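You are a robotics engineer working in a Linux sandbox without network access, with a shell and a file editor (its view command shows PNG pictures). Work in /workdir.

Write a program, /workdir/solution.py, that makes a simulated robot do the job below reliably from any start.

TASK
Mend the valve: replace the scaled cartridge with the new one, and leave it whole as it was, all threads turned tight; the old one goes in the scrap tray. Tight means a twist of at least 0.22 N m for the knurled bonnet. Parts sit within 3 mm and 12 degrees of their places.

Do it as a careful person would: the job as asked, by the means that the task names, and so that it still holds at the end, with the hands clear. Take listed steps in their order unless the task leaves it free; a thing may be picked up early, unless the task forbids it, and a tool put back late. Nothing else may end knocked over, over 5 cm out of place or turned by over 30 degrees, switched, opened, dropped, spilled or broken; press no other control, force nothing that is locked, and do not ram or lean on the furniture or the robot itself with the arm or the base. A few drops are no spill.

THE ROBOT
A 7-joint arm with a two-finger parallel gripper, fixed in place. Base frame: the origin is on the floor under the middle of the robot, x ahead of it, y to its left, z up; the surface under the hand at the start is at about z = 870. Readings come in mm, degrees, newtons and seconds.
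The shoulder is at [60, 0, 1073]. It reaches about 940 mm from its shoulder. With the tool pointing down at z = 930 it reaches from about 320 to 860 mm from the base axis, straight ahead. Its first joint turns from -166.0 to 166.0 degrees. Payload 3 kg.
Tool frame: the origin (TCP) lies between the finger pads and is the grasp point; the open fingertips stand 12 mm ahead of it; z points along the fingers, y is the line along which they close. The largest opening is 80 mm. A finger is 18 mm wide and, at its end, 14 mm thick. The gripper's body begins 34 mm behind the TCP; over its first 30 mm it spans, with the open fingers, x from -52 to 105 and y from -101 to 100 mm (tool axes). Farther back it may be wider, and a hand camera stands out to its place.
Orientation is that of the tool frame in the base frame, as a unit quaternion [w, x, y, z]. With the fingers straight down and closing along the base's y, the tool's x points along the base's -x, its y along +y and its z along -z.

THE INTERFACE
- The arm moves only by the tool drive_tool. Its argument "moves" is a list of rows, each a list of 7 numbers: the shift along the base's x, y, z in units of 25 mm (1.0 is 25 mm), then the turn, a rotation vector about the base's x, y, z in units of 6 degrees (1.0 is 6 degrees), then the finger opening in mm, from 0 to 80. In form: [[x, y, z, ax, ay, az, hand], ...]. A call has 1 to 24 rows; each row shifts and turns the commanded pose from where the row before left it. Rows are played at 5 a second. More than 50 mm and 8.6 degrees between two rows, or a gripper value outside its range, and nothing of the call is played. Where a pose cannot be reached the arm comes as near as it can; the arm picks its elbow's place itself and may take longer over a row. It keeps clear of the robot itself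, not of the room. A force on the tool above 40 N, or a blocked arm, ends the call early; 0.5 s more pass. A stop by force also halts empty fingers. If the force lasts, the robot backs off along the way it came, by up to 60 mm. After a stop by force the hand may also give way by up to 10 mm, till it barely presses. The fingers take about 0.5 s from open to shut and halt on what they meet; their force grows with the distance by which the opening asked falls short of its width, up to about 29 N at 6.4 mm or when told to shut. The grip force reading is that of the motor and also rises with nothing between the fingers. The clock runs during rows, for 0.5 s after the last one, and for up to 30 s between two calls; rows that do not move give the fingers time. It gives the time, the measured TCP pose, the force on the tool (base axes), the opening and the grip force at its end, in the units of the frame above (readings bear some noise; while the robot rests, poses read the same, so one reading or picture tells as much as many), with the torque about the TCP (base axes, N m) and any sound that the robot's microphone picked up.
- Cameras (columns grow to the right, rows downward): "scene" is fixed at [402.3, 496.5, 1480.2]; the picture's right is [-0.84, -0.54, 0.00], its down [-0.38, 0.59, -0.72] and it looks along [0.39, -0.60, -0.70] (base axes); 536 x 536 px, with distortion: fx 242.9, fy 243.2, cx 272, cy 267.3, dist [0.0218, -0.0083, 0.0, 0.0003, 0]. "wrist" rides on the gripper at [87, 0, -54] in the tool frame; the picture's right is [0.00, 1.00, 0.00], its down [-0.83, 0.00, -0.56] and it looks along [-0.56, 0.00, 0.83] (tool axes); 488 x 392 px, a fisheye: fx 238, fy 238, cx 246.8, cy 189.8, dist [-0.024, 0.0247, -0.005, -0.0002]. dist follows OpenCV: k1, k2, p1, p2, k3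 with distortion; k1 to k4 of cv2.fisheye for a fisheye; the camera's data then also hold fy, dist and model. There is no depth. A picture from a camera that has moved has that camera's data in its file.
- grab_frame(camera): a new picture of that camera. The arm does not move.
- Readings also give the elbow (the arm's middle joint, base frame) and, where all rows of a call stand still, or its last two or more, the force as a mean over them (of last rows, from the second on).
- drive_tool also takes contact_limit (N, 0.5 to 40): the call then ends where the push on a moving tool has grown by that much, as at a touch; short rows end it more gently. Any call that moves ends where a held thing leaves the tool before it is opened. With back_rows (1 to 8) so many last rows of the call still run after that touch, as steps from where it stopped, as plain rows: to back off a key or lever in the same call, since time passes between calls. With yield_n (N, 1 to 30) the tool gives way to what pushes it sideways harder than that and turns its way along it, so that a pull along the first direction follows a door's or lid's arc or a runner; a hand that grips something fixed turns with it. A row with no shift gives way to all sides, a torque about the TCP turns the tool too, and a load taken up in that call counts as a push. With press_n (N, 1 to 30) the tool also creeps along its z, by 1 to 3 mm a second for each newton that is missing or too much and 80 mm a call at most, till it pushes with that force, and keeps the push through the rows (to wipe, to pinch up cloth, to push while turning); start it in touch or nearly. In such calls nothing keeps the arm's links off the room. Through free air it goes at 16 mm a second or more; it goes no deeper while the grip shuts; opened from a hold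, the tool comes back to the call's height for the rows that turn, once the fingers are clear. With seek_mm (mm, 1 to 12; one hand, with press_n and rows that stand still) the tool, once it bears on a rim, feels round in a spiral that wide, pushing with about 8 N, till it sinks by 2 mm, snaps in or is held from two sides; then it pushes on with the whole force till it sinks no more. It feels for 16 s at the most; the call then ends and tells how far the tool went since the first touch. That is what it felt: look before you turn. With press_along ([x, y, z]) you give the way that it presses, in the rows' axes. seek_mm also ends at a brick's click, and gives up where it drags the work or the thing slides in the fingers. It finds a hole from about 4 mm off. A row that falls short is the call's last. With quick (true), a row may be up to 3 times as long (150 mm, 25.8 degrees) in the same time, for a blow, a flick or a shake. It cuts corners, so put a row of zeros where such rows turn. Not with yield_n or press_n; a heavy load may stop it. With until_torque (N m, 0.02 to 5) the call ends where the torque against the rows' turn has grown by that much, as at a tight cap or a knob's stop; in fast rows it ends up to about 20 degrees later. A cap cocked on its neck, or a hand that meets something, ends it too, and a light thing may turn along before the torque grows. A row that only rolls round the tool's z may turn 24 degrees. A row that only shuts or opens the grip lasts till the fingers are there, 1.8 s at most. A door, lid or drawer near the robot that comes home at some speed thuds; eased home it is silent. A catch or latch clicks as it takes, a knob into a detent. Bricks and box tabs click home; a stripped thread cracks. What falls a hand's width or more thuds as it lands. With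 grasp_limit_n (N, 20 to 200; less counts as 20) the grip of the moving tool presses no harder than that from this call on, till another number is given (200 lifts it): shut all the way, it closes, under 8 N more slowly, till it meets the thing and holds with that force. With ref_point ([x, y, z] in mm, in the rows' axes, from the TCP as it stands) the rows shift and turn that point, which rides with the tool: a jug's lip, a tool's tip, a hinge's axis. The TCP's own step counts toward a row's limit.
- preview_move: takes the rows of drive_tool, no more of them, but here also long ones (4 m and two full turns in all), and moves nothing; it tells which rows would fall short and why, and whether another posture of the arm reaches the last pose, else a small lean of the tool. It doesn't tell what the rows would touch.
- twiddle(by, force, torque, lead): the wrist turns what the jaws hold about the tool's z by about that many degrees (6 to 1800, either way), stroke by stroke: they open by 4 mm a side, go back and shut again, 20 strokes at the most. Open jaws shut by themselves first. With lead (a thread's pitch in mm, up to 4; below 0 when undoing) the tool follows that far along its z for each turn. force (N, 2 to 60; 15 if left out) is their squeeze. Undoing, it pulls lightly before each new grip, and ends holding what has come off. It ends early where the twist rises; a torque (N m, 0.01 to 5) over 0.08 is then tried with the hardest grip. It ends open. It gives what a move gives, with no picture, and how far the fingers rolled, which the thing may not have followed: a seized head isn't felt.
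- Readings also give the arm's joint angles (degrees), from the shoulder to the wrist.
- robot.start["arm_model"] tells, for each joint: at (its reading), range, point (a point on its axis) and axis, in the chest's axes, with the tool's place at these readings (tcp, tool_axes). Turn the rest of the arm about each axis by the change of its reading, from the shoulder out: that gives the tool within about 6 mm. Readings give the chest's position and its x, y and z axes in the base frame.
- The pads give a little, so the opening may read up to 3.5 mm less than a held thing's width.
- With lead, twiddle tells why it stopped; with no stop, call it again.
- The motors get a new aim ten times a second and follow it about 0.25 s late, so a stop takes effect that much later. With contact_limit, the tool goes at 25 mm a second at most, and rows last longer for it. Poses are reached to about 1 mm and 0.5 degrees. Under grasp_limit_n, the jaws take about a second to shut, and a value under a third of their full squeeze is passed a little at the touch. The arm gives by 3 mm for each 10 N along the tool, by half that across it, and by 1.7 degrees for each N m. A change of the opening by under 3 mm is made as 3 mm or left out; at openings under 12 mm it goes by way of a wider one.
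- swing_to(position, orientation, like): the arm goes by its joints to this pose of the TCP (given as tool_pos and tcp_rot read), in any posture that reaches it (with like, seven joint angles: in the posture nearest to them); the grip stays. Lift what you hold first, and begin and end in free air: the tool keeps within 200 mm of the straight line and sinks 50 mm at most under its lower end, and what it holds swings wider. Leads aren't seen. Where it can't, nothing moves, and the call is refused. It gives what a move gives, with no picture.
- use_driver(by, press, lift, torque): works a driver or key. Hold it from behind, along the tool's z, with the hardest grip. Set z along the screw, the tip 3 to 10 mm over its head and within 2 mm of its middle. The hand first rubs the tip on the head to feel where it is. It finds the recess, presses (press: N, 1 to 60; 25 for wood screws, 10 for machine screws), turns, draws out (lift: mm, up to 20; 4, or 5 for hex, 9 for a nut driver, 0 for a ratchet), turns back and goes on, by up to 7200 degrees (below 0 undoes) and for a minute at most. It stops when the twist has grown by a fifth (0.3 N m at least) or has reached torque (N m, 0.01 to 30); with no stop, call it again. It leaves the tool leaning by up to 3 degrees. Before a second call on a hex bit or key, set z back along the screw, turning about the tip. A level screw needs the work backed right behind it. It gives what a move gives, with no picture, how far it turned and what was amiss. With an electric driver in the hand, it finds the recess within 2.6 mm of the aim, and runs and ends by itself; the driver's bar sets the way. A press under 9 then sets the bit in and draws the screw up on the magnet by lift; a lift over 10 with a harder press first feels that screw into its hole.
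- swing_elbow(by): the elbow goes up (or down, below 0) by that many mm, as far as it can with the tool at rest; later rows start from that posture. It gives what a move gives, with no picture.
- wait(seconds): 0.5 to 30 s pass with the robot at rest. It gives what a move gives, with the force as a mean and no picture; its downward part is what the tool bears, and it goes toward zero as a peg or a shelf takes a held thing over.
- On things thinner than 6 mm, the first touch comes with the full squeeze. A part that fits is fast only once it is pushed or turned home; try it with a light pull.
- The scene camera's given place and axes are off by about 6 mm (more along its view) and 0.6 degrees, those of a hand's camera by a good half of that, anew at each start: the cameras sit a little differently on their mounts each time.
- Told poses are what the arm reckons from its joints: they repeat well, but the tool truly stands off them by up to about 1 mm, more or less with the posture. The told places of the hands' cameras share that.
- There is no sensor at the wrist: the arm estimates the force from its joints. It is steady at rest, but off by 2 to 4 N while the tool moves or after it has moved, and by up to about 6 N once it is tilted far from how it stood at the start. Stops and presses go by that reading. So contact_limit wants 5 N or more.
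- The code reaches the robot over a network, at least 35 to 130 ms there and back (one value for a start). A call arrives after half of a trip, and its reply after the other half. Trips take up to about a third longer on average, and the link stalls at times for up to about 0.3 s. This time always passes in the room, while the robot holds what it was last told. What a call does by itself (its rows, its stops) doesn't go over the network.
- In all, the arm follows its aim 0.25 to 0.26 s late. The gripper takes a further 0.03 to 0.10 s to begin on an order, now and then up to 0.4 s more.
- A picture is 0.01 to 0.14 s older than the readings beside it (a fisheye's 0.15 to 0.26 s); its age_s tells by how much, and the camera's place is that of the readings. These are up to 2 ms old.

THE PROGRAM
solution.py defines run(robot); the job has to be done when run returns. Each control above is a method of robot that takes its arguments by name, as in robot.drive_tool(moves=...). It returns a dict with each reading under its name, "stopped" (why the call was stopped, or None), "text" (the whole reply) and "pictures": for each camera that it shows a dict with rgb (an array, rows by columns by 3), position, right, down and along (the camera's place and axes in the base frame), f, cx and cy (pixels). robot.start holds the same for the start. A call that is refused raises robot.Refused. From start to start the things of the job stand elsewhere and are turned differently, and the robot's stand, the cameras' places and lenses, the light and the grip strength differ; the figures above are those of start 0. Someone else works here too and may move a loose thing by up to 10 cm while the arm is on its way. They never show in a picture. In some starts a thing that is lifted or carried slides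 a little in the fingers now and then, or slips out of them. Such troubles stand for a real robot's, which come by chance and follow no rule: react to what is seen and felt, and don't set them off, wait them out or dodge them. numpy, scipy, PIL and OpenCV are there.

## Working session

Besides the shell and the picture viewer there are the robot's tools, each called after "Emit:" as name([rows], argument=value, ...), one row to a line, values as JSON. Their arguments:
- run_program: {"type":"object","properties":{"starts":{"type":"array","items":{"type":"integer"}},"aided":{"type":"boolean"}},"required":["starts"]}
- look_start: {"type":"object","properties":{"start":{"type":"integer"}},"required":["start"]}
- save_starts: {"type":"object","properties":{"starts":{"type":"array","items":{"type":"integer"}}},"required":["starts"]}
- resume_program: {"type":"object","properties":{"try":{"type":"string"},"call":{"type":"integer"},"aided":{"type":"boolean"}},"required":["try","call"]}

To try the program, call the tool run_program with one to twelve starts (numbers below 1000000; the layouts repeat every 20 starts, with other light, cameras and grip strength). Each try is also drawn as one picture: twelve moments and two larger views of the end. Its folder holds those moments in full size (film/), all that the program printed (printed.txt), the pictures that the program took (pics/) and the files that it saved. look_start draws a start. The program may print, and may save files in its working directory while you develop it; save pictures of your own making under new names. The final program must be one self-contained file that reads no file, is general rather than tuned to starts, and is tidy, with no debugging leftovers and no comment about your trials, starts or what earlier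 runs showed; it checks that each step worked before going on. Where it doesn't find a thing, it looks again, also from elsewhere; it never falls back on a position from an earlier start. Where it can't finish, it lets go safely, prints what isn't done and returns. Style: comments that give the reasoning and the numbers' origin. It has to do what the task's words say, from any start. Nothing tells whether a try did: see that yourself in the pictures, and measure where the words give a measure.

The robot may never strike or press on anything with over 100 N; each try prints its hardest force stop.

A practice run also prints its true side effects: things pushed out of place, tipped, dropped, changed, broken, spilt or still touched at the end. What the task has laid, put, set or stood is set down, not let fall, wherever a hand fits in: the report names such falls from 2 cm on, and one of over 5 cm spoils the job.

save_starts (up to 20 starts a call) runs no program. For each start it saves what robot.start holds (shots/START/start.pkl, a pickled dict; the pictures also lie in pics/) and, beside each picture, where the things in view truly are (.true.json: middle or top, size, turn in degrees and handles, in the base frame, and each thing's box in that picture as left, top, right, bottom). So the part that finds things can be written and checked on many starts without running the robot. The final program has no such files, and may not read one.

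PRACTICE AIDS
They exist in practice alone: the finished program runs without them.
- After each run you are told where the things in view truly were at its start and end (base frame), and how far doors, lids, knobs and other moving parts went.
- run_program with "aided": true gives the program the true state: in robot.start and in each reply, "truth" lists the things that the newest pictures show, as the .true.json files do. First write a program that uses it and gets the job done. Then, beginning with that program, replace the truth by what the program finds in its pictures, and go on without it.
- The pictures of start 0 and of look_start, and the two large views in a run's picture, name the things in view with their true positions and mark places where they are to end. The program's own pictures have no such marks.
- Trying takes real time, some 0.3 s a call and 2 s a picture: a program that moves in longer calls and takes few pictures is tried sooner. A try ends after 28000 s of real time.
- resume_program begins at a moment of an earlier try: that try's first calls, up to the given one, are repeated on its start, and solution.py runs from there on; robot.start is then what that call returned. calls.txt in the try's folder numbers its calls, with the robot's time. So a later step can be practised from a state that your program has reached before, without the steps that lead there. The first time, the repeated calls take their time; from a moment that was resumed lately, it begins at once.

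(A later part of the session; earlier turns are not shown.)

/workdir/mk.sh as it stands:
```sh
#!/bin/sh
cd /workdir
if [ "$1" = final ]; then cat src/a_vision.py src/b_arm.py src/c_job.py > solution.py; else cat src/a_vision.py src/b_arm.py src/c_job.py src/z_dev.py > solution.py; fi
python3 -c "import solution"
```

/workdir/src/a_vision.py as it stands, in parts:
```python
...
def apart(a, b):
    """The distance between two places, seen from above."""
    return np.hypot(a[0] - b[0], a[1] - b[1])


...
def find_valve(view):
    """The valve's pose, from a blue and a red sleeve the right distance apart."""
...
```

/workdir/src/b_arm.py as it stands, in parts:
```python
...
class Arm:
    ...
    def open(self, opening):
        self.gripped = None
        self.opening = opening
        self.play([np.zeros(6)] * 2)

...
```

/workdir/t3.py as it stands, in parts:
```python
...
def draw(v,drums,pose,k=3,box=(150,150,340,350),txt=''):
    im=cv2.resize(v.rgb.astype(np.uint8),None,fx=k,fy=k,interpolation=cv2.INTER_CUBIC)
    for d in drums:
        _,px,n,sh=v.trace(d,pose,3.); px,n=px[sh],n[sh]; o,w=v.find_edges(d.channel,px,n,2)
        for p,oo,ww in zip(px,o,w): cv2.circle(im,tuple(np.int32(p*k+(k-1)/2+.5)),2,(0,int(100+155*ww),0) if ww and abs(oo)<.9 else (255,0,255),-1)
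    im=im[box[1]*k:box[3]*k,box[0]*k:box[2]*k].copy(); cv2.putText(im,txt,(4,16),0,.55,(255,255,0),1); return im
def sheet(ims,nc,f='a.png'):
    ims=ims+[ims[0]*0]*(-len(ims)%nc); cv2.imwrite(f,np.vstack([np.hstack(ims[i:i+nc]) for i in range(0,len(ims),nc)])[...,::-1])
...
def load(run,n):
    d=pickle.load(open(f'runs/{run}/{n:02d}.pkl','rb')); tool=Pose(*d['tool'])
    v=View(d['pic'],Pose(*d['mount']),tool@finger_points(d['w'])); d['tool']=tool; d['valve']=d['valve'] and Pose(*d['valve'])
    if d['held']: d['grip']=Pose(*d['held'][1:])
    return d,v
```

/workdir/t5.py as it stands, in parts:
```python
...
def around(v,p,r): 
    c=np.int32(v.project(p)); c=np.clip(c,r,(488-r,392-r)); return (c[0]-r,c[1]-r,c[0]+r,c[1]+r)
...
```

```bash
cd /workdir && cat src/c_job.py
```

```text
# --------------------------------------------------------------------- job

LOOK_HEIGHT = BENCH + 190   # the fingertips clear even a cartridge stuck on the rim
# Tool places and headings from which the camera takes in the whole work area.
SURVEYS = (((520, 120), 0), ((500, 330), 20), ((500, -120), -10), ((560, 220), 90), ((440, 100), 0))
SURVEY_HEIGHT = BENCH + 350
STEM_GRIP = 55.5        # TCP over a cartridge's foot: the fingertips 1.5 mm over its shoulder
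BONNET_GRIP = 19.0      # TCP over the bonnet's foot: the fingertips stay off the valve's body
BONNET_WIDTH = 2 * BONNET.radius
BONNET_OPENING = 66.0
STROKE = 215.0          # of the wrist, well inside its range
# The valve stands loose on the bench and spins at about 0.35 N m. Aiming the
# gripping hand this much lower presses it down with some 12 N, which holds it.
PRESS = 4.5
# 0.22 N m is asked for. The wrist reads the twist to about 0.1 N m.
TIGHT = 0.33
NUDGE = 2.0

Grasp = namedtuple("Grasp", "tool opening width")
Held = namedtuple("Held", "part grip")      # `grip`: the part's pose in the tool frame


class Job:
    def __init__(self, robot):
        self.robot = robot
        self.arm = Arm(robot)
        self.mount = Pose()     # where the camera truly sits, in its told frame
        self.valve = None
        self.valve_top = CARTRIDGE_SEAT + STEM_TOP
        self.tray = None
        self.clutter = None
        self.seen = {}          # part -> its last known pose off the valve
        self.held = None
        self.unscrewed = 0.0    # the bonnet's angle from its seat

    # ---- getting about

    def obstacles(self, but=None):
        """The known things as upright columns: rows of x, y, radius and top."""
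        columns = [(*self.valve.at[:2], 26, self.valve_top)]
        for x, y, radius, top in ([(x, 0, 17, 70) for x in range(-110, 111, 20)]       # pipes
                                  + [(0, y, 16, 70) for y in (-34, 34)]                # side plugs
                                  + [(x, y, 15, 25) for x in range(-105, 106, 15) for y in (-25, 25)]):  # block
            columns.append((*(self.valve @ (x, y, 0))[:2], radius, BENCH + top))
        if self.tray:
            for x, y in grid(np.linspace(-1, 1, 21), np.linspace(-1, 1, 13)):
                if max(abs(x), abs(y)) == 1:
                    rim = self.tray @ (x * (TRAY_SIZE[0] / 2 - 3), y * (TRAY_SIZE[1] / 2 - 3), 0)
                    columns.append((*rim[:2], 4, TRAY_RIM))
        for part, pose in self.seen.items():
            if part is not but:
                top = middle(part, pose)[2] + (26 if part is BONNET else 40)
                columns.append((*middle(part, pose)[:2], part.radius + 10 * (pose.lean > 45), top))
        return np.array(columns)

    def awkwardness(self, tool, opening, but=None):
        """A cost for a tool pose; infinite if the hand does not fit in there."""
        points = tool @ hand_points(opening)
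        x, y, radius, top = self.obstacles(but).T
        beside = np.hypot(points[:, :1] - x, points[:, 1:2] - y) - radius
        gap = np.maximum(beside, points[:, 2:] - top).min()
        # Poses are good to about 2 mm. Beyond 840 mm the arm is stretched out.
        if gap < 3 or points[:, 2].min() < BENCH + 1.5 or strain(tool) > SWING or apart(tool.at, (0, 0)) > 840:
            return np.inf
        # Things that are known only as clutter are better not reached over.
        return (180 - tool.lean) + max(0, 15 - gap) + 15 * self.clutter.share(points) + strain(tool) / 30

    def travel(self, tool):
        """Go to a tool pose by a way that clears everything on the bench."""
        height = LOOK_HEIGHT
        if self.held:   # a part is carried no higher than it has to be
            foot = (self.arm.pose @ self.held.grip).at[2]
            height = self.valve_top + 10 + max(self.arm.pose.at[2] - foot, 15)
        step = 25 if self.held else 45
        if self.arm.pose.at[2] < height - 3:
            self.arm.goto(self.arm.pose.at_height(height), step)
        self.arm.goto(tool.at_height(max(height, tool.at[2])), step)
        if tool.at[2] < height:
            self.arm.goto(tool, step)

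    # ---- looking

    def picture(self):
        return self.robot.grab_frame(camera="wrist")["pictures"]["wrist"]

    def look(self):
        return View(self.picture(), self.mount, self.arm.pose @ finger_points(self.arm.reading["grip_width"]))

    def look_at(self, place, headings, height=LOOK_HEIGHT):
        """A view from almost straight above a place, at the handiest heading."""
        tools = [hand((*place[:2], height), heading) @ Pose((-40, 0, 0)) for heading in headings]
        now = heading_of(self.arm.pose)
        self.travel(min(tools, key=lambda tool: self.awkwardness(tool, 0) + abs(heading_of(tool) - now) / 30))
        return self.look()

    def surveys(self):
        """Wide views from one place after another."""
        for place, heading in SURVEYS:
            if self.arm.pose.at[2] < SURVEY_HEIGHT - 30:
                self.arm.goto(self.arm.pose.at_height(SURVEY_HEIGHT - 30))
            self.arm.goto(hand((*place, SURVEY_HEIGHT), heading))
            yield self.look()

    def survey_for(self, finder, name):
        for view in self.surveys():
            found = finder(view)
            if found:
                return found
        raise Mishap(f"the {name} was not found")

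    def get_bearings(self):
        """Find the valve, and find on it how the camera sits on its mount."""
        self.valve = self.survey_for(find_valve, "valve")
        easy = easy_heading(self.valve.at)
        high = hand(self.valve.at_height(SURVEY_HEIGHT).at, easy - 45) @ Pose((30, 0, 0))
        pictures = []
        for tool in [high] + [hand(self.valve.at_height(LOOK_HEIGHT).at, easy + turn) for turn in (-45, 35, 115)]:
            self.travel(tool)
            pictures.append(self.picture())
        found = calibrate(pictures, self.valve)
        if found.support < 0.6:
            raise Mishap("the valve does not show clearly")
        self.valve, self.mount = found.pose, found.correction
        wide = View(pictures[0], self.mount)
        self.clutter = Clutter(wide, self.valve.at)
        self.tray = find_tray(wide) or self.survey_for(find_tray, "tray")
        self.seen[NEW] = self.spot(NEW, wide, self.valve.at, 400) or self.locate(NEW)

    def look_at_valve(self):
        """Measure the valve afresh, from across its pipes; returns the view."""
        for _ in range(3):
            before = self.valve
            view = self.look_at(before.at, (before.yaw - 90, before.yaw + 90))
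            self.valve = find_valve(view) or self.survey_for(find_valve, "valve")
            if apart(self.valve.at, before.at) < 10 and apart(self.arm.pose.at, self.valve.at) < 60:
                return view
        raise Mishap("the valve does not show clearly")

    def check_valve(self, view):
        """Make sure the valve is where it was, from a view that may show only one pipe."""
        found = fit(VALVE, self.valve, [view], (1, 1, 0, 0, 0, 0.2))
        if found.support < 0.3:
            raise Mishap("the valve has moved")
        self.valve = found.pose

    def on_valve(self, part, view):
        """The part's pose if it sits in or on the valve, else None."""
        lowest, highest = (BONNET_SEAT, BONNET_SEAT + 22) if part is BONNET else (CARTRIDGE_SEAT, NECK_TOP + 2)
        # Only its top is sure to show.
        rims = [drum._replace(a=(0, 0, BODY_TOP - 7)) if part is NEW else drum._replace(edges="rim")
                for drum in part.drums]
        fits = [fit(rims, self.valve.at_height(z), [view], (1.5, 1.5, 3, 0, 0, 0), reaches=(3, 2))
                for z in np.arange(lowest, highest, 4)]
        found = max(fits, key=lambda one: one.support)
        if found.support < 0.5 or apart(found.pose.at, self.valve.at) > 5 or found.pose.at[2] < lowest - 4:
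            return None
        if part is not BONNET:
            # An empty bore has such a rim too, but is dark brass inside.
            face = found.pose @ [(12 * np.cos(a), 12 * np.sin(a), BODY_TOP) for a in np.arange(0, 6.2, 0.2)]
            red, _, blue = np.median(sample(view.rgb, view.project(face)), 0)
            if not (blue > 1.3 * red if part is NEW else 0.6 * red < blue < 1.3 * red and red > 50):
                return None
        return found.pose

    def spot(self, part, view, centre, radius):
        """The part's pose on the bench or in the tray, if this view shows it."""
        others = [middle(other, pose) for other, pose in self.seen.items() if other is not part]

        def allowed(places):
            away = apart(places.T, self.valve.at) > 45
            for other in others:
                away &= apart(places.T, other) > 25
            return away

        best = None
        for rests in resting_poses(part):
            found = search(view, part, rests, centre, radius, allowed)
            if found and found.support > (best.support if best else 0.6):
                best = found
            if best and best.support > 0.75:
                break
        return best and best.pose

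    def locate(self, part):
        """Find a loose part: where it was last, then in ever other views. Its
        pose is taken only from a view from straight above it."""
        def leads():
            if part in self.seen:
                yield self.seen.pop(part)
            for view in self.surveys():
                yield self.spot(part, view, self.valve.at, 400)

        for pose in leads():
            for _ in range(3):
                if not pose:
                    break
                place = middle(part, pose)
                view = self.look_at(place, range(0, 360, 15))
                pose = self.spot(part, view, place, 25)
                if pose:
                    self.seen[part] = pose
                    return pose
                pose = self.spot(part, view, place, 150)
        raise Mishap(f"the {part.name} was not found")

    def locate_tray(self):
        """Measure the tray afresh, with its length across the picture."""
        for _ in range(3):
            before = self.tray
            view = self.look_at(before.at, (before.yaw - 90, before.yaw + 90), self.carrying_height())
            self.tray = find_tray(view) or self.survey_for(find_tray, "tray")
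            if apart(self.tray.at, before.at) < 25:
                return view
        raise Mishap("the tray does not show clearly")

    def carrying_height(self):
        return self.valve_top + 10 + STEM_GRIP if self.held else LOOK_HEIGHT

    def check_grip(self, view):
        """Measure how the held part sits in the jaws: it may have slid or swung
        in the plane of the pads."""
        part, grip = self.held
        tool = self.arm.pose
        fits = []
        for x, z, tilt in [(0, 0, 0), *grid([-4, 0, 4], [0, 5], [-10, 0, 10])]:
            guess = tool @ Pose((x, 0, z), spin(y=tilt)) @ grip
            fits.append(fit(part.drums, guess, [view], (3, 0.5, 3, 0.5, 4, 0), tool, (6, 4, 2, 2)))
            if fits[0].support > 0.5:
                break
        found = max(fits, key=lambda one: one.support)
        if found.support > 0.4:
            self.held = Held(part, tool.inverse() @ found.pose)

    # ---- handling

    def grasps(self, part, pose, by_stem):
        """Ways to take an upright part; `by_stem` if its square stem's turn is known."""
        for tilt in (0, 10, -10, 18, -18, 26, -26):
            # Tilted, a corner of each fingertip dips by half the finger's width.
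            dip = 9 * np.sin(np.radians(abs(tilt)))
            if by_stem:
                for turn in (0, 90, 180, 270):
                    yield Grasp(hand(pose @ (0, 0, STEM_GRIP + dip), pose.yaw + turn, tilt), 30, STEM_WIDTH)
            else:
                height = BONNET_GRIP if part is BONNET else BODY_TOP - 6
                for heading in range(0, 360, 15):
                    yield Grasp(hand(pose @ (0, 0, height), heading, tilt), 2 * part.radius + 16, 2 * part.radius)

    def handiest(self, part, grasps, further=lambda grasp: 0):
        costs = [(self.awkwardness(g.tool, g.opening, part) + further(g), g) for g in grasps]
        cost, grasp = min(costs, key=lambda pair: pair[0])
        if np.isinf(cost):
            raise Mishap(f"there is no room for the hand at the {part.name}")
        return grasp

    def close_on(self, part, pose, grasp):
        """From just over a part, sink round it and shut the jaws."""
        self.arm.settle(grasp.tool.at_height(pose.at[2] + (46 if part is BONNET else 78)))
        self.arm.feel_down(grasp.tool.at[2], step=4)
        if self.arm.pose.at[2] > grasp.tool.at[2] + 2.5:
            raise Mishap(f"the fingers met something at the {part.name}")
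        self.arm.grip(grasp.width)
        self.held = Held(part, self.arm.pose.inverse() @ pose)

    def pick(self, part, pose, grasp):
        """Take a part from the bench, after a last look in case it was moved."""
        self.arm.open(grasp.opening)
        self.travel(grasp.tool.shifted(z=55))
        found = fit(part.drums, pose, [self.look()], (3, 3, 0.5, 0, 0, 0), reaches=(7, 4, 2))
        if found.support < 0.4 or apart(found.pose.at, pose.at) > 2.5:
            raise Mishap(f"the {part.name} has moved")
        self.close_on(part, pose, grasp)
        self.look()
        del self.seen[part]

    def held_pose(self):
        return self.arm.pose @ self.held.grip

    def tool_for(self, pose):
        """The tool pose that puts the held part at a pose."""
        return pose @ self.held.grip.inverse()

    def placings(self, at):
        """Tool poses that stand the held part at a place, the handiest first."""
        now = heading_of(self.arm.pose)
        tools = [self.tool_for(Pose(at, spin(z=yaw))) for yaw in range(0, 360, 15)]
        costs = [self.awkwardness(tool, self.arm.gripped + 16, self.held.part) + abs(heading_of(tool) - now) / 30
                 for tool in tools]
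        return [tools[k] for k in np.argsort(costs) if np.isfinite(costs[k])]

    def let_go(self):
        self.arm.open(self.arm.gripped + (16 if self.arm.gripped > 20 else 22))
        self.held = None
        self.arm.goto(self.arm.pose.at_height(LOOK_HEIGHT), step=25)

    def set_down(self, tool):
        """Stand the held part down and let go, unless it lands on something else."""
        self.travel(tool.shifted(z=18))
        self.arm.feel_down(tool.at[2] - 10, step=2)
        if abs(self.arm.pose.at[2] - tool.at[2] - 3) > 11:
            raise Mishap(f"the {self.held.part.name} found no level footing")
        self.seen[self.held.part] = self.held_pose().at_height((tool @ self.held.grip).at[2])
        self.let_go()

    def park(self):
        """Stand the held part on bare bench, close to the valve."""
        places = self.clutter.places.reshape(-1, 3)
        room = self.clutter.room().ravel()
        for x, y, radius, _ in self.obstacles(self.held.part):
            room = np.minimum(room, apart(places.T, (x, y)) - radius)
        reach = apart(places.T, (0, 0))
        merit = np.minimum(room, 80) - 0.2 * apart(places.T, self.valve.at) - np.maximum(reach - 740, 0)
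        merit[(room < 35) | (reach < 380) | (reach > 800)] = -np.inf
        while np.isfinite(merit.max()):
            place = places[np.argmax(merit)]
            merit[apart(places.T, place) < 15] = -np.inf
            for tool in self.placings(place)[:1]:
                # Once tried, a place is not offered again.
                self.clutter.map[apart(places.T, place).reshape(self.clutter.map.shape) < 5] = True
                return self.set_down(tool)
        raise Mishap(f"there is no room to put the {self.held.part.name} down")

    def feed(self, goal, entry, trials):
        """Lower the held part on to the valve until it stands at `goal`.

        `entry` is the height at which its foot could first touch. If it is
        held up on the way, it is lifted and offered again, moved by the next
        of `trials` (x, y and turn).
        """
        for x, y, turn in trials:
            target = goal.shifted(x, y) @ Pose(axes=spin(z=turn))
            self.arm.settle(self.tool_for(target.at_height(entry + 4)), self.held.grip.at)
            self.arm.feel_down(self.tool_for(target).at[2] - 7)
            if self.held_pose().at[2] < goal.at[2] + 3.5:
                return
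            self.arm.rise(entry + 4 - self.held_pose().at[2], rest=1)
            view = self.look()
            self.check_grip(view)
        raise Mishap(f"the {self.held.part.name} does not go on to the valve")

    def bring_over_valve(self, yaw):
        """Carry the held part over the valve, and measure both in one picture,
        so that the camera's and the arm's errors drop out."""
        self.travel(self.tool_for(Pose(self.valve.at, spin(z=yaw)).at_height(self.valve_top + 10)))
        view = self.look()
        self.check_valve(view)
        self.check_grip(view)

    # ---- the bonnet's thread

    def regrip(self, heading):
        """Take the bonnet anew at a heading, at the height its thread has brought it to."""
        self.arm.open(BONNET_OPENING)
        self.arm.roll(heading - heading_of(self.arm.pose))
        self.arm.rise(self.bonnet_pose().at[2] + BONNET_GRIP - self.arm.pose.at[2])
        self.arm.grip(BONNET_WIDTH)

    def bonnet_pose(self):
        return self.valve.at_height(BONNET_SEAT + PITCH * np.clip(self.unscrewed, 0, THREAD) / 360)

    def take_bonnet_on_valve(self, heading):
        pose = self.bonnet_pose()
        grasp = Grasp(hand(pose @ (0, 0, BONNET_GRIP), heading), BONNET_OPENING, BONNET_WIDTH)
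        self.arm.open(grasp.opening)
        self.travel(grasp.tool.at_height(LOOK_HEIGHT))
        self.close_on(BONNET, pose, grasp)
        self.held = None    # it is gripped, but the valve still bears it

    def unscrew(self):
        """Turn the bonnet off, stroke by stroke; ends holding it."""
        first = easy_heading(self.valve.at) - STROKE / 2
        self.take_bonnet_on_valve(first)
        if self.unscrewed < 40:
            # The twist is gone after some 15 degrees. A little more without
            # pressing shows whether the valve now stays behind.
            self.arm.rise(-PRESS)
            self.arm.roll(24, step=2)
            self.arm.rise(PRESS)
            self.arm.roll(16, step=4)
            self.check_valve(self.look())
            self.unscrewed = 40
        # The last stroke runs well past the thread's end, so that the bonnet
        # is never let go while it is only just free.
        for _ in range(14):
            self.regrip(first)
            left = max(THREAD + 105 - self.unscrewed, 120)
            last = left <= STROKE
            if last:
                unloaded = self.arm.load()
                self.arm.rise(1.5)
            self.unscrewed += self.arm.roll(left / np.ceil(left / STROKE))
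            if last:
                # The bonnet weighs 1.5 N and the valve over 13 N.
                self.arm.rise(4, step=2)
                if self.arm.load() > unloaded - 6:
                    self.held = Held(BONNET, self.arm.pose.inverse() @ self.bonnet_pose().at_height(
                        self.arm.pose.at[2] - BONNET_GRIP))
                    return
                self.arm.rise(-5.5, step=2)
        raise Mishap("the bonnet does not come off")

    def tighten(self):
        """One stroke of small steps; True if it ended with the bonnet tight."""
        self.arm.rise(-PRESS)
        twists = []
        while len(twists) * NUDGE < STROKE:
            self.arm.play([(0, 0, -PITCH * NUDGE / 360, 0, 0, -NUDGE)])
            twists.append(self.arm.reading["moment"][2])
            # The wrist's own friction, 0.15 N m at the most, is in the reading.
            idle = min(np.median(twists[:-6]), 0.15) if len(twists) > 12 else 0.15
            if len(twists) >= 3 and np.mean(twists[-3:]) - idle > TIGHT:
                self.arm.roll(-NUDGE)
                return True
        return False

    def screw_down(self):
        """Run the bonnet down its thread and tighten it."""
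        first = easy_heading(self.valve.at) + STROKE / 2
        self.regrip(first)
        # Fast strokes stop 70 degrees short of the seat: met at speed, it
        # would spin the valve.
        while self.unscrewed > 75:
            left = self.unscrewed - 70
            stroke = left / np.ceil(left / STROKE)
            self.arm.rise(-PITCH * stroke / 360)
            self.unscrewed += self.arm.roll(-stroke, until_torque=0.35)
            self.regrip(first)
        for _ in range(4):
            self.unscrewed = 0
            if self.tighten():
                return self.let_go()
            self.regrip(first)
        raise Mishap("the bonnet does not get tight")

    # ---- the steps of the job

    def take_off_bonnet(self):
        view = self.look_at_valve()
        if self.unscrewed < THREAD or self.on_valve(BONNET, view):
            self.unscrew()
            self.arm.rise(self.valve_top + 10 - self.held_pose().at[2])
            self.park()
        else:
            self.locate(BONNET)

    def in_tray(self, pose):
        x, y, _ = self.tray.inverse() @ middle(OLD, pose)
        return abs(x) < TRAY_SIZE[0] / 2 - 12 and abs(y) < TRAY_SIZE[1] / 2 - 12

    def scrap_old_cartridge(self):
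        pose = self.on_valve(OLD, self.look_at_valve())
        if pose:
            pose = self.valve.at_height(CARTRIDGE_SEAT if pose.at[2] < CARTRIDGE_SEAT + 5 else pose.at[2])
            self.valve_top = NECK_TOP
            grasp = self.handiest(OLD, [g for g in self.grasps(OLD, pose, by_stem=True) if g.tool.lean > 179],
                                  lambda g: abs(heading_of(g.tool) - heading_of(self.arm.pose)) / 10)
            self.arm.open(grasp.opening)
            self.travel(grasp.tool.at_height(LOOK_HEIGHT))
            self.close_on(OLD, pose, grasp)
            self.arm.rise(NECK_TOP + 10 - pose.at[2])
        else:
            pose = self.locate(OLD)
            self.pick(OLD, pose, self.handiest(OLD, self.grasps(OLD, pose, by_stem=False)))
        self.locate_tray()
        self.set_down(self.placings(self.tray.at)[0])
        self.check_scrap()

    def check_scrap(self):
        pose = self.spot(OLD, self.locate_tray(), self.tray.at, 60)
        if not (pose and self.in_tray(pose)):
            raise Mishap("the old cartridge is not in the tray")
        self.seen[OLD] = pose

    def fit_new_cartridge(self):
        pose = self.locate(NEW)
        keyed = find_key(self.look(), pose)
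        if not keyed:
            raise Mishap("the new cartridge's mark does not show")

        def at_valve(grasp):
            return self.awkwardness(self.valve.at_height(LOOK_HEIGHT) @ keyed.inverse() @ grasp.tool, 30)

        self.pick(NEW, keyed, self.handiest(NEW, self.grasps(NEW, keyed, by_stem=True), at_valve))
        self.bring_over_valve(self.valve.yaw)
        self.feed(self.valve.at_height(CARTRIDGE_SEAT), NECK_TOP,
                  [(0, 0, 0), (0, 0, 0), (1.2, 0, 0), (-1.2, 0, 0), (0, 1.2, 0), (0, -1.2, 0), (0, 0, 5), (0, 0, -5)])
        self.valve_top = CARTRIDGE_SEAT + STEM_TOP
        self.let_go()
        pose = self.on_valve(NEW, self.look_at_valve())
        if not pose or pose.at[2] > CARTRIDGE_SEAT + 4:
            raise Mishap("the new cartridge is not home")

    def put_on_bonnet(self):
        pose = self.locate(BONNET)
        self.pick(BONNET, pose, self.handiest(BONNET, self.grasps(BONNET, pose, by_stem=False)))
        yaw = self.held_pose().yaw + easy_heading(self.valve.at) + 45 - heading_of(self.arm.pose)
        self.bring_over_valve(yaw)
        self.unscrewed = THREAD
        goal = Pose(self.bonnet_pose().at, spin(z=yaw))
        self.feed(goal, self.valve_top, [(0, 0, 0), (0, 0, 0), (1.5, 0, 0), (-1.5, 0, 0), (0, 1.5, 0), (0, -1.5, 0)])
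        self.arm.open(BONNET_OPENING)
        self.held = None
        self.arm.settle(hand(self.bonnet_pose() @ (0, 0, BONNET_GRIP), heading_of(self.arm.pose)))
        self.screw_down()
        pose = self.on_valve(BONNET, self.look_at_valve())
        if not pose or pose.at[2] > BONNET_SEAT + 2:
            raise Mishap("the bonnet is not down")

    def recover(self):
        if self.held:
            self.park()
        else:
            self.arm.open(80 if self.arm.opening > 40 or self.arm.reading["grip_width"] > 20 else 30)
            self.arm.goto(self.arm.pose.at_height(max(LOOK_HEIGHT, self.arm.pose.at[2])), step=25)


def run(robot):
    job = Job(robot)
    for step in (job.get_bearings, job.take_off_bonnet, job.scrap_old_cartridge, job.fit_new_cartridge, job.put_on_bonnet):
        for attempt in range(3):
            try:
                step()
                break
            except Mishap as mishap:
                print(step.__name__, mishap)
                job.recover()
        else:
            return
```

View /workdir/start0/pics/000_wrist.png

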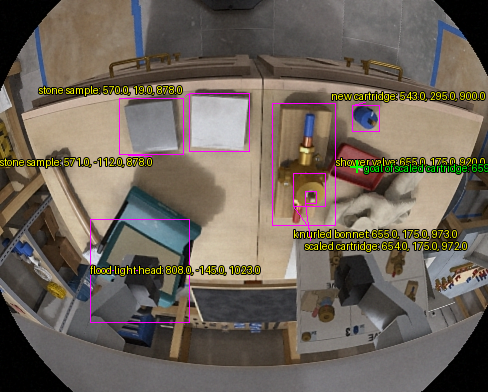

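```bash
cd /workdir && cat t3.py && cat t5.py && cat t9.py && cat lg.sh && ls runs | tail -40 && ls runs/015_start12 | head -50
```

```text
import sys,pickle,glob,time
import solution as S
from solution import *
S._log=open('/dev/null','w')
M=pickle.load(open('mounts.pkl','rb'))
class R: start=None
def draw(v,drums,pose,k=3,box=(150,150,340,350),txt=''):
    im=cv2.resize(v.rgb.astype(np.uint8),None,fx=k,fy=k,interpolation=cv2.INTER_CUBIC)
    for d in drums:
        _,px,n,sh=v.trace(d,pose,3.); px,n=px[sh],n[sh]; o,w=v.find_edges(d.channel,px,n,2)
        for p,oo,ww in zip(px,o,w): cv2.circle(im,tuple(np.int32(p*k+(k-1)/2+.5)),2,(0,int(100+155*ww),0) if ww and abs(oo)<.9 else (255,0,255),-1)
    im=im[box[1]*k:box[3]*k,box[0]*k:box[2]*k].copy(); cv2.putText(im,txt,(4,16),0,.55,(255,255,0),1); return im
def sheet(ims,nc,f='a.png'):
    ims=ims+[ims[0]*0]*(-len(ims)%nc); cv2.imwrite(f,np.vstack([np.hstack(ims[i:i+nc]) for i in range(0,len(ims),nc)])[...,::-1])
if __name__=='__main__':
  ims=[]
  for f in ['1/14_nheld','3/14_nheld','5/14_nheld','8/14_nheld','2/07_bheld','3/17_bheld2','6/17_bheld2','4/09_oheld']:
    f='runs/012_start'+f+'.pkl'; d=pickle.load(open(f,'rb')); m=M[f[:15]]; mount=Pose(m[:3],spin(*m[3:]).T); j=Job(R()); tag=f.split('_')[-1]
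    j.arm.reading=dict(tool_pos=d['p'],tcp_rot=np.roll(Rotation.from_matrix(d['R']).as_quat(),1),grip_width=d['w']); v=View(d['pic'],mount)
    part={'b':BONNET,'n':NEW,'o':OLD}[tag[0]]; j.held=Held(part,Pose((0,0,18 if part is BONNET else 55.5),DOWN)); j.check_grip(v)
    im=draw(v,part.drums,j.held_pose(),k=3,box=(165,150,325,345),txt=f[9:]); 
    for p in v.project(j.arm.pose@hand_points(d['w'])[-12:]): cv2.circle(im,tuple(np.int32((p-(165,150))*3)),3,(255,255,0),-1)
    ims.append(im)
  sheet(ims,4)
def load(run,n):
    d=pickle.load(open(f'runs/{run}/{n:02d}.pkl','rb')); tool=Pose(*d['tool'])
    v=View(d['pic'],Pose(*d['mount']),tool@finger_points(d['w'])); d['tool']=tool; d['valve']=d['valve'] and Pose(*d['valve'])
    if d['held']: d['grip']=Pose(*d['held'][1:])
    return d,v
from t3 import *
def around(v,p,r): 
    c=np.int32(v.project(p)); c=np.clip(c,r,(488-r,392-r)); return (c[0]-r,c[1]-r,c[0]+r,c[1]+r)
if __name__=='__main__':
  ims=[]
  for run,n,part,at in [('015_start12',17,BONNET,(620.5,3.5,870)),('015_start12',20,BONNET,(620.5,3.5,870)),('015_start12',21,BONNET,(620.5,3.5,870)),('015_start12',33,BONNET,None),('015_start13',16,NEW,None),('015_start16',18,NEW,None)]:
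    d,v=load(run,n); p=Pose(at) if at else d['valve'].at_height(959 if part is BONNET else 942)
    ims.append(draw(v,part.drums,p,k=4,box=around(v,middle(part,p),65),txt=f'{run} {n}'))
  sheet(ims,3)
from t3 import *
ims=[]
for r in sorted(glob.glob(sys.argv[1]))[:8]:
    d6,_=load(r[5:],6); d=pickle.load(open(r+'/02.pkl','rb')); v=View(d['pic'],Pose(*d6['mount'])); c=Clutter(v,d6['valve'].at)
    col=np.log(cv2.medianBlur(sample(cv2.GaussianBlur(v.rgb,(0,0),1),v.project(c.places)),5)+3); near=np.linalg.norm(c.places-d6['valve'].at,axis=-1)<200
    a=col[...,0]-col[...,1]; b=col[...,1]-col[...,2]; print(np.median(a[near]),np.median(b[near]))
    a-=np.median(a[near]); b-=np.median(b[near])
    im=np.vstack([np.clip(128+a*1000,0,255)[::-1,::-1][:150],np.clip(128+b*1000,0,255)[::-1,::-1][:150]]); ims.append(cv2.resize(cv2.applyColorMap(im.astype(np.uint8),cv2.COLORMAP_JET)[...,::-1],None,fx=1.8,fy=1.8,interpolation=cv2.INTER_NEAREST))
sheet(ims,4)
#!/bin/sh
# lg.sh run 'from' 'to' : compact log excerpt
awk "/$2/,/$3/" runs/$1/log.txt | sed -E 's/, /,/g; s/stopped in row/STOP/; s/: the .*//' | cut -c1-${4:-170}
002_start1
003_start0
004_start0
005_start0
006_start0
007_start0
008_start0
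009_start0
010_start0
011_start1
011_start2
011_start3
011_start4
012_start1
012_start2
012_start3
012_start4
012_start5
012_start6
012_start7
012_start8
013_start1
013_start5
014_start10
014_start9
015_start10
015_start11
015_start12
015_start13
015_start14
015_start15
015_start16
015_start17
016_start1
017_start1
018_start1
01.pkl
02.pkl
03.pkl
04.pkl
05.pkl
06.pkl
07.pkl
08.pkl
09.pkl
10.pkl
11.pkl
12.pkl
13.pkl
14.pkl
15.pkl
16.pkl
17.pkl
18.pkl
19.pkl
20.pkl
21.pkl
22.pkl
23.pkl
24.pkl
25.pkl
26.pkl
27.pkl
28.pkl
29.pkl
30.pkl
31.pkl
32.pkl
33.pkl
calls.txt
film
film.png
log.txt
pics
printed.txt
solution.py
```

```bash
cd /workdir && ./mk.sh && cat > t10.py <<'EOF'
from t5 import *
# all stored look_at_valve pictures, with the true state of the valve
def valve_pics(pattern):
    for f in sorted(glob.glob(f'runs/{pattern}/[0-9][0-9].pkl')):
        d=pickle.load(open(f,'rb'))
        if d['who'] not in ('look_at_valve',): continue
        d,v=load(f.split('/')[1],int(f[-6:-4])); T=d['truth']; vc=T['shower valve']['centre']
        st=[(n[0],T[n]['centre'][2]) for n in ('knurled bonnet','scaled cartridge','new cartridge') if n in T and apart(T[n]['centre'],vc)<8]
        yield f[5:-4],d,v,st
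if __name__=='__main__':
    ims=[]
    for name,d,v,st in valve_pics('015_*'):
        valve=find_valve(v); print(name,st,valve is not None)
        if valve is not None: ims.append(draw(v,[],valve,k=2,box=around(v,valve@(0,0,105),58),txt=name[9:]))
    sheet(ims,7)
EOF
python3 t10.py
```

```text
Traceback (most recent call last):
  File "/workdir/t10.py", line 15, in <module>
    sheet(ims,7)
    ~~~~~^^^^^^^
  File "/workdir/t3.py", line 14, in sheet
    ims=ims+[ims[0]*0]*(-len(ims)%nc); cv2.imwrite(f,np.vstack([np.hstack(ims[i:i+nc]) for i in range(0,len(ims),nc)])[...,::-1])
             ~~~^^^
IndexError: list index out of range
```

View /workdir/a.png

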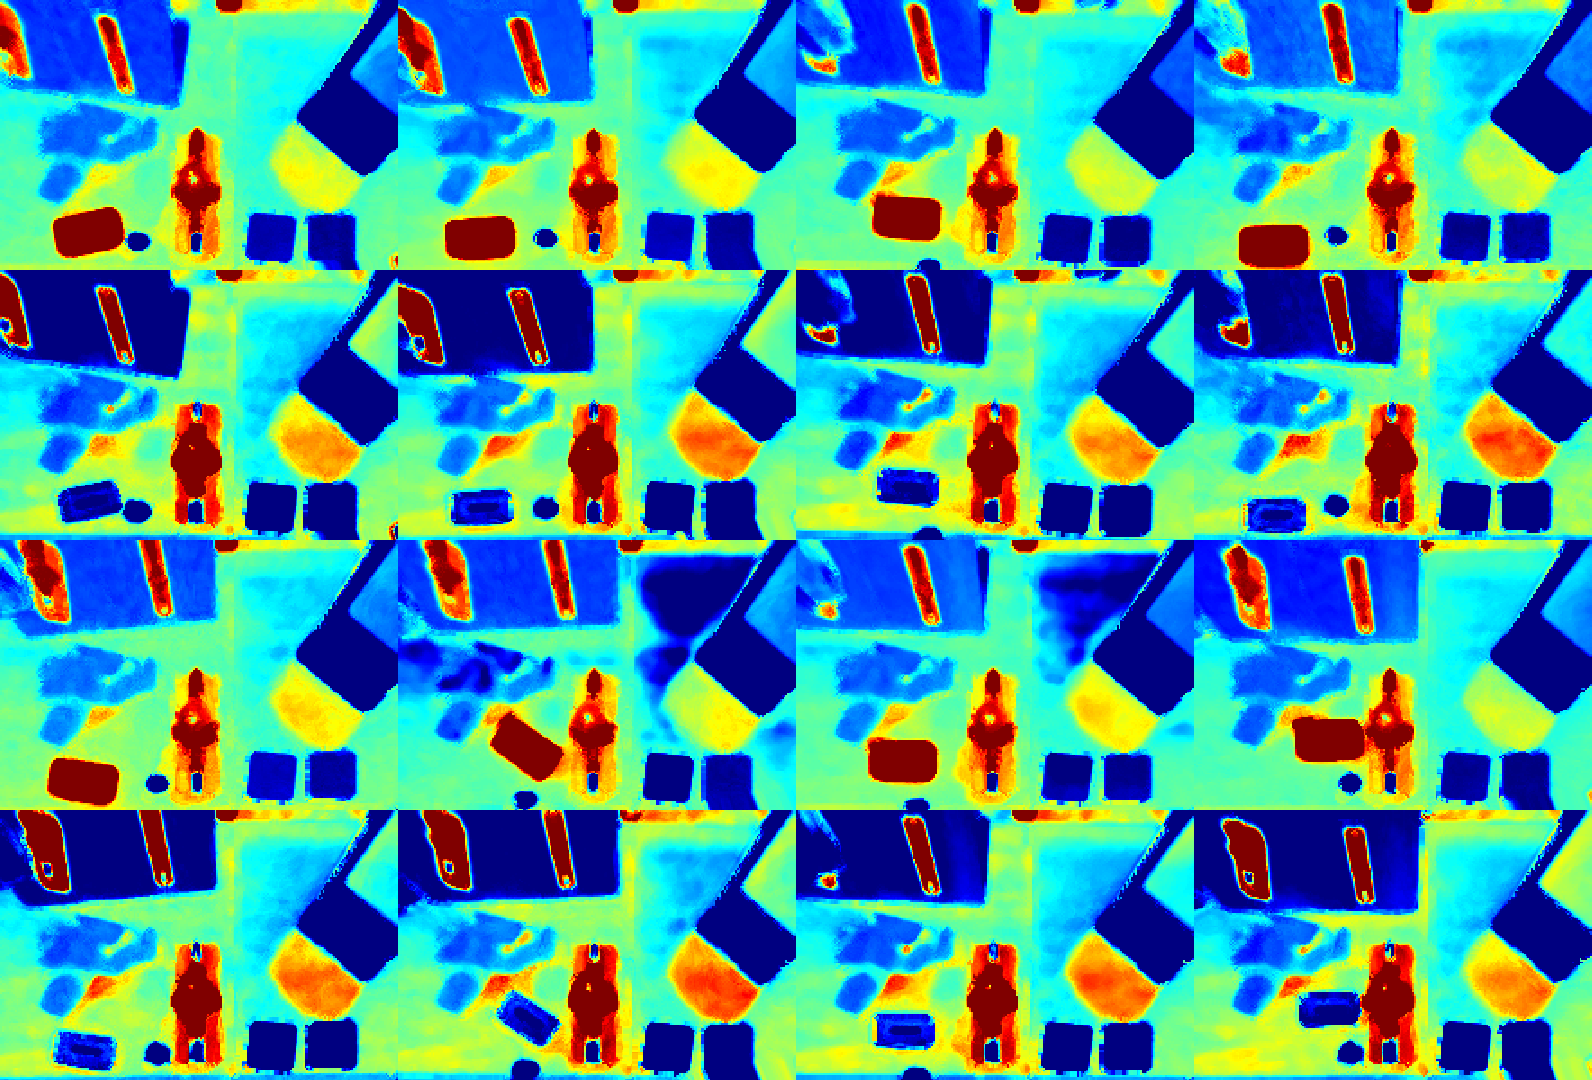

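```bash
cd /workdir && python3 - <<'EOF'
import pickle,glob
print([pickle.load(open(f,'rb'))['who'] for f in sorted(glob.glob('runs/015_start15/[0-9][0-9].pkl'))])
EOF
grep -n "PIC\|^>>\|^<<" runs/015_start15/log.txt | cut -c1-110 | head -70
```

```text
['surveys', 'g', 'g', 'g', 'g', 'look_at', 'unscrew', 'look_at', 'look_at', 'look_at', 'look_at', 'fit_new_cartridge', 'pick', 'look_at', 'look_at', 'fit_new_cartridge', 'pick', 'pick', 'bring_over_valve', 'look_at', 'look_at', 'surveys', 'look_at', 'surveys', 'look_at', 'pick', 'pick', 'bring_over_valve', 'look_at']
1:>> get_bearings
4:#3 PIC 1 K[605,275,973]-90/0 S[603,275,972]-90/0 N[468,419,900]-94/0 V[605,275,920]-90
6:#5 PIC 2 K[605,275,973]-90/0 S[603,275,972]-90/0 N[468,419,900]-94/0 V[605,275,920]-90
8:#7 PIC 3 K[605,275,973]-90/0 S[603,275,972]-90/0 N[468,419,900]-94/0 V[605,275,920]-90
10:#9 PIC 4 K[605,275,973]-90/0 S[603,275,972]-90/0 N[468,419,900]-94/0 V[605,275,920]-90
12:#11 PIC 5 K[605,275,973]-90/0 S[603,275,972]-90/0 N[468,419,900]-94/0 V[605,275,920]-90
18:<< calibrate Fit(<[605.5, 275.2, 870.0] yaw 179.1 lean 0.0> sup 0.67)
19:>> spot new cartridge . . 400
20:<< spot <[471.1, 428.0, 860.1] yaw 0.0 lean 0.0> 
21:<< get_bearings None valve <[605.5, 275.2, 870.0] yaw 179.1 lean 0.0> mount [ 0.1  1.1 -4.6]
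22:>> take_off_bonnet
23:>> look_at_valve
25:#13 PIC 6 K[605,275,973]-90/0 S[603,275,972]-90/0 N[468,419,900]-94/0 V[605,275,920]-90
26:<< look_at_valve . valve <[605.1, 275.4, 870.0] yaw 179.4 lean 0.0>
27:>> unscrew
30:>> close_on bonnet <[605.1, 275.4, 959.0] yaw 179.4 lean 0.0> Grasp<[605.1, 275.4, 978.0] yaw 142.0 lean 18
35:<< close_on None grip <[-0.0, 0.1, 18.3] yaw -37.5 lean 179.7>[ 0.001 -0.004 -1.   ] part <[605.1, 275.4, 9
40:#24 PIC 7 K[605,276,973]-50/0 S[604,276,972]-90/0 N[468,419,900]-94/0 V[605,276,920]-90
41:>> check_valve .
43:<< check_valve None valve <[604.8, 276.7, 870.0] yaw -179.8 lean 0.0>
83:<< unscrew None 
85:>> park
86:>> set_down <[620.1, 151.0, 889.0] yaw -93.4 lean 180.0>
93:<< set_down None 
94:<< park None 
95:<< take_off_bonnet None 
96:>> scrap_old_cartridge
97:>> look_at_valve
99:#72 PIC 8 K[621,150,884]-74/0 S[604,275,972]-90/0 N[468,419,900]-94/0 V[605,276,920]-90
100:<< look_at_valve . valve <[605.4, 275.6, 870.0] yaw 179.3 lean 0.0>
101:>> on_valve old cartridge .
102:<< on_valve <[605.2, 274.5, 943.2] yaw 179.3 lean 0.0> 
103:>> handiest old cartridge . .
104:<< handiest Grasp<[605.4, 275.6, 997.5] yaw -90.7 lean 180.0> h 89 
107:>> close_on old cartridge <[605.4, 275.6, 942.0] yaw 179.3 lean 0.0> Grasp<[605.4, 275.6, 997.5] yaw -90.7
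112:<< close_on None grip <[0.1, 0.2, 56.1] yaw 90.0 lean 179.9>[-0.001 -0.001 -1.   ] part <[605.4, 275.6, 94
114:>> locate_tray
117:#82 PIC 9 K[621,150,884]-74/0 S[548,443,1016]-33/0 N[468,419,900]-94/0 V[605,276,920]-90
118:<< locate_tray . <[579.9, 421.7, 874.0] yaw 56.3 lean 0.0>
119:>> set_down <[580.0, 421.7, 930.1] yaw -105.0 lean 179.9>
126:<< set_down None 
127:>> locate_tray
129:#90 PIC 10 K[621,150,884]-74/0 S[578,422,904]-105/0 N[468,419,900]-94/0 V[605,276,920]-90
130:<< locate_tray . <[579.6, 421.5, 874.0] yaw 56.0 lean 0.0>
131:>> spot old cartridge . . 60
132:<< spot <[580.4, 420.8, 876.9] yaw 0.0 lean 0.0> 
133:<< scrap_old_cartridge None 
134:>> fit_new_cartridge
135:>> locate new cartridge
137:#92 PIC 11 K[621,150,884]-74/0 S[578,422,904]-105/0 N[468,419,900]-94/0 V[605,276,920]-90
138:>> spot new cartridge . . 25
139:<< spot <[469.1, 419.6, 868.5] yaw 0.0 lean 0.0> 
140:<< locate <[469.1, 419.6, 868.5] yaw 0.0 lean 0.0> 
141:#93 PIC 12 K[621,150,884]-74/0 S[578,422,904]-105/0 N[468,419,900]-94/0 V[605,276,920]-90
142:>> handiest new cartridge . .
143:<< handiest Grasp<[469.1, 419.6, 924.0] yaw 176.0 lean 180.0> h -4 
144:>> pick new cartridge <[469.1, 419.6, 868.5] yaw 176.0 lean 0.0> Grasp<[469.1, 419.6, 924.0] yaw 176.0 lea
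148:#97 PIC 13 K[621,150,884]-74/0 S[578,422,904]-105/0 N[478,474,900]-88/0 V[605,276,920]-90
152:>> recover
155:<< recover None 
156:>> fit_new_cartridge
157:>> locate new cartridge
159:#101 PIC 14 K[621,150,884]-74/0 S[578,422,904]-105/0 N[478,474,900]-88/0 V[605,276,920]-90
160:>> spot new cartridge . . 25
161:<< spot None 
162:>> spot new cartridge . . 150
163:<< spot <[481.1, 475.1, 868.3] yaw 0.0 lean 0.0> 
165:#103 PIC 15 K[621,150,884]-74/0 S[578,422,904]-105/0 N[478,474,900]-88/0 V[605,276,920]-90
166:>> spot new cartridge . . 25
167:<< spot <[480.3, 475.2, 868.1] yaw 0.0 lean 0.0> 
```

```bash
cd /workdir && cat > t10.py <<'EOF'
from t5 import *
import re
def pics_in(pattern,fn):
    """numbers of the pictures taken inside a logged method"""
    for r in sorted(glob.glob(f'runs/{pattern}')):
        inside=False
        for l in open(r+'/log.txt'):
            if l.startswith('>> '+fn): inside=True
            if l.startswith('<< '+fn) or l.startswith('!! '+fn): inside=False
            m=re.match(r'#\d+ PIC (\d+)',l)
            if m and inside: yield r[5:],int(m[1])
def valve_pics(pattern):
    for r,n in pics_in(pattern,'look_at_valve'):
        d,v=load(r,n); T=d['truth']; vc=T['shower valve']['centre']
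        st=[(n[0],T[n]['centre'][2]) for n in ('knurled bonnet','scaled cartridge','new cartridge') if n in T and apart(T[n]['centre'],vc)<8]
        yield f'{r}/{n}',d,v,st
if __name__=='__main__':
    ims=[]
    for name,d,v,st in valve_pics('015_*'):
        valve=find_valve(v)
        if valve is not None: ims.append(draw(v,[],valve,k=2,box=around(v,valve@(0,0,105),58),txt=name[9:]+' '+''.join(s[0] for s in st)))
    print(len(ims)); sheet(ims[:35],7)
EOF
python3 t10.py
```

```text
26
```

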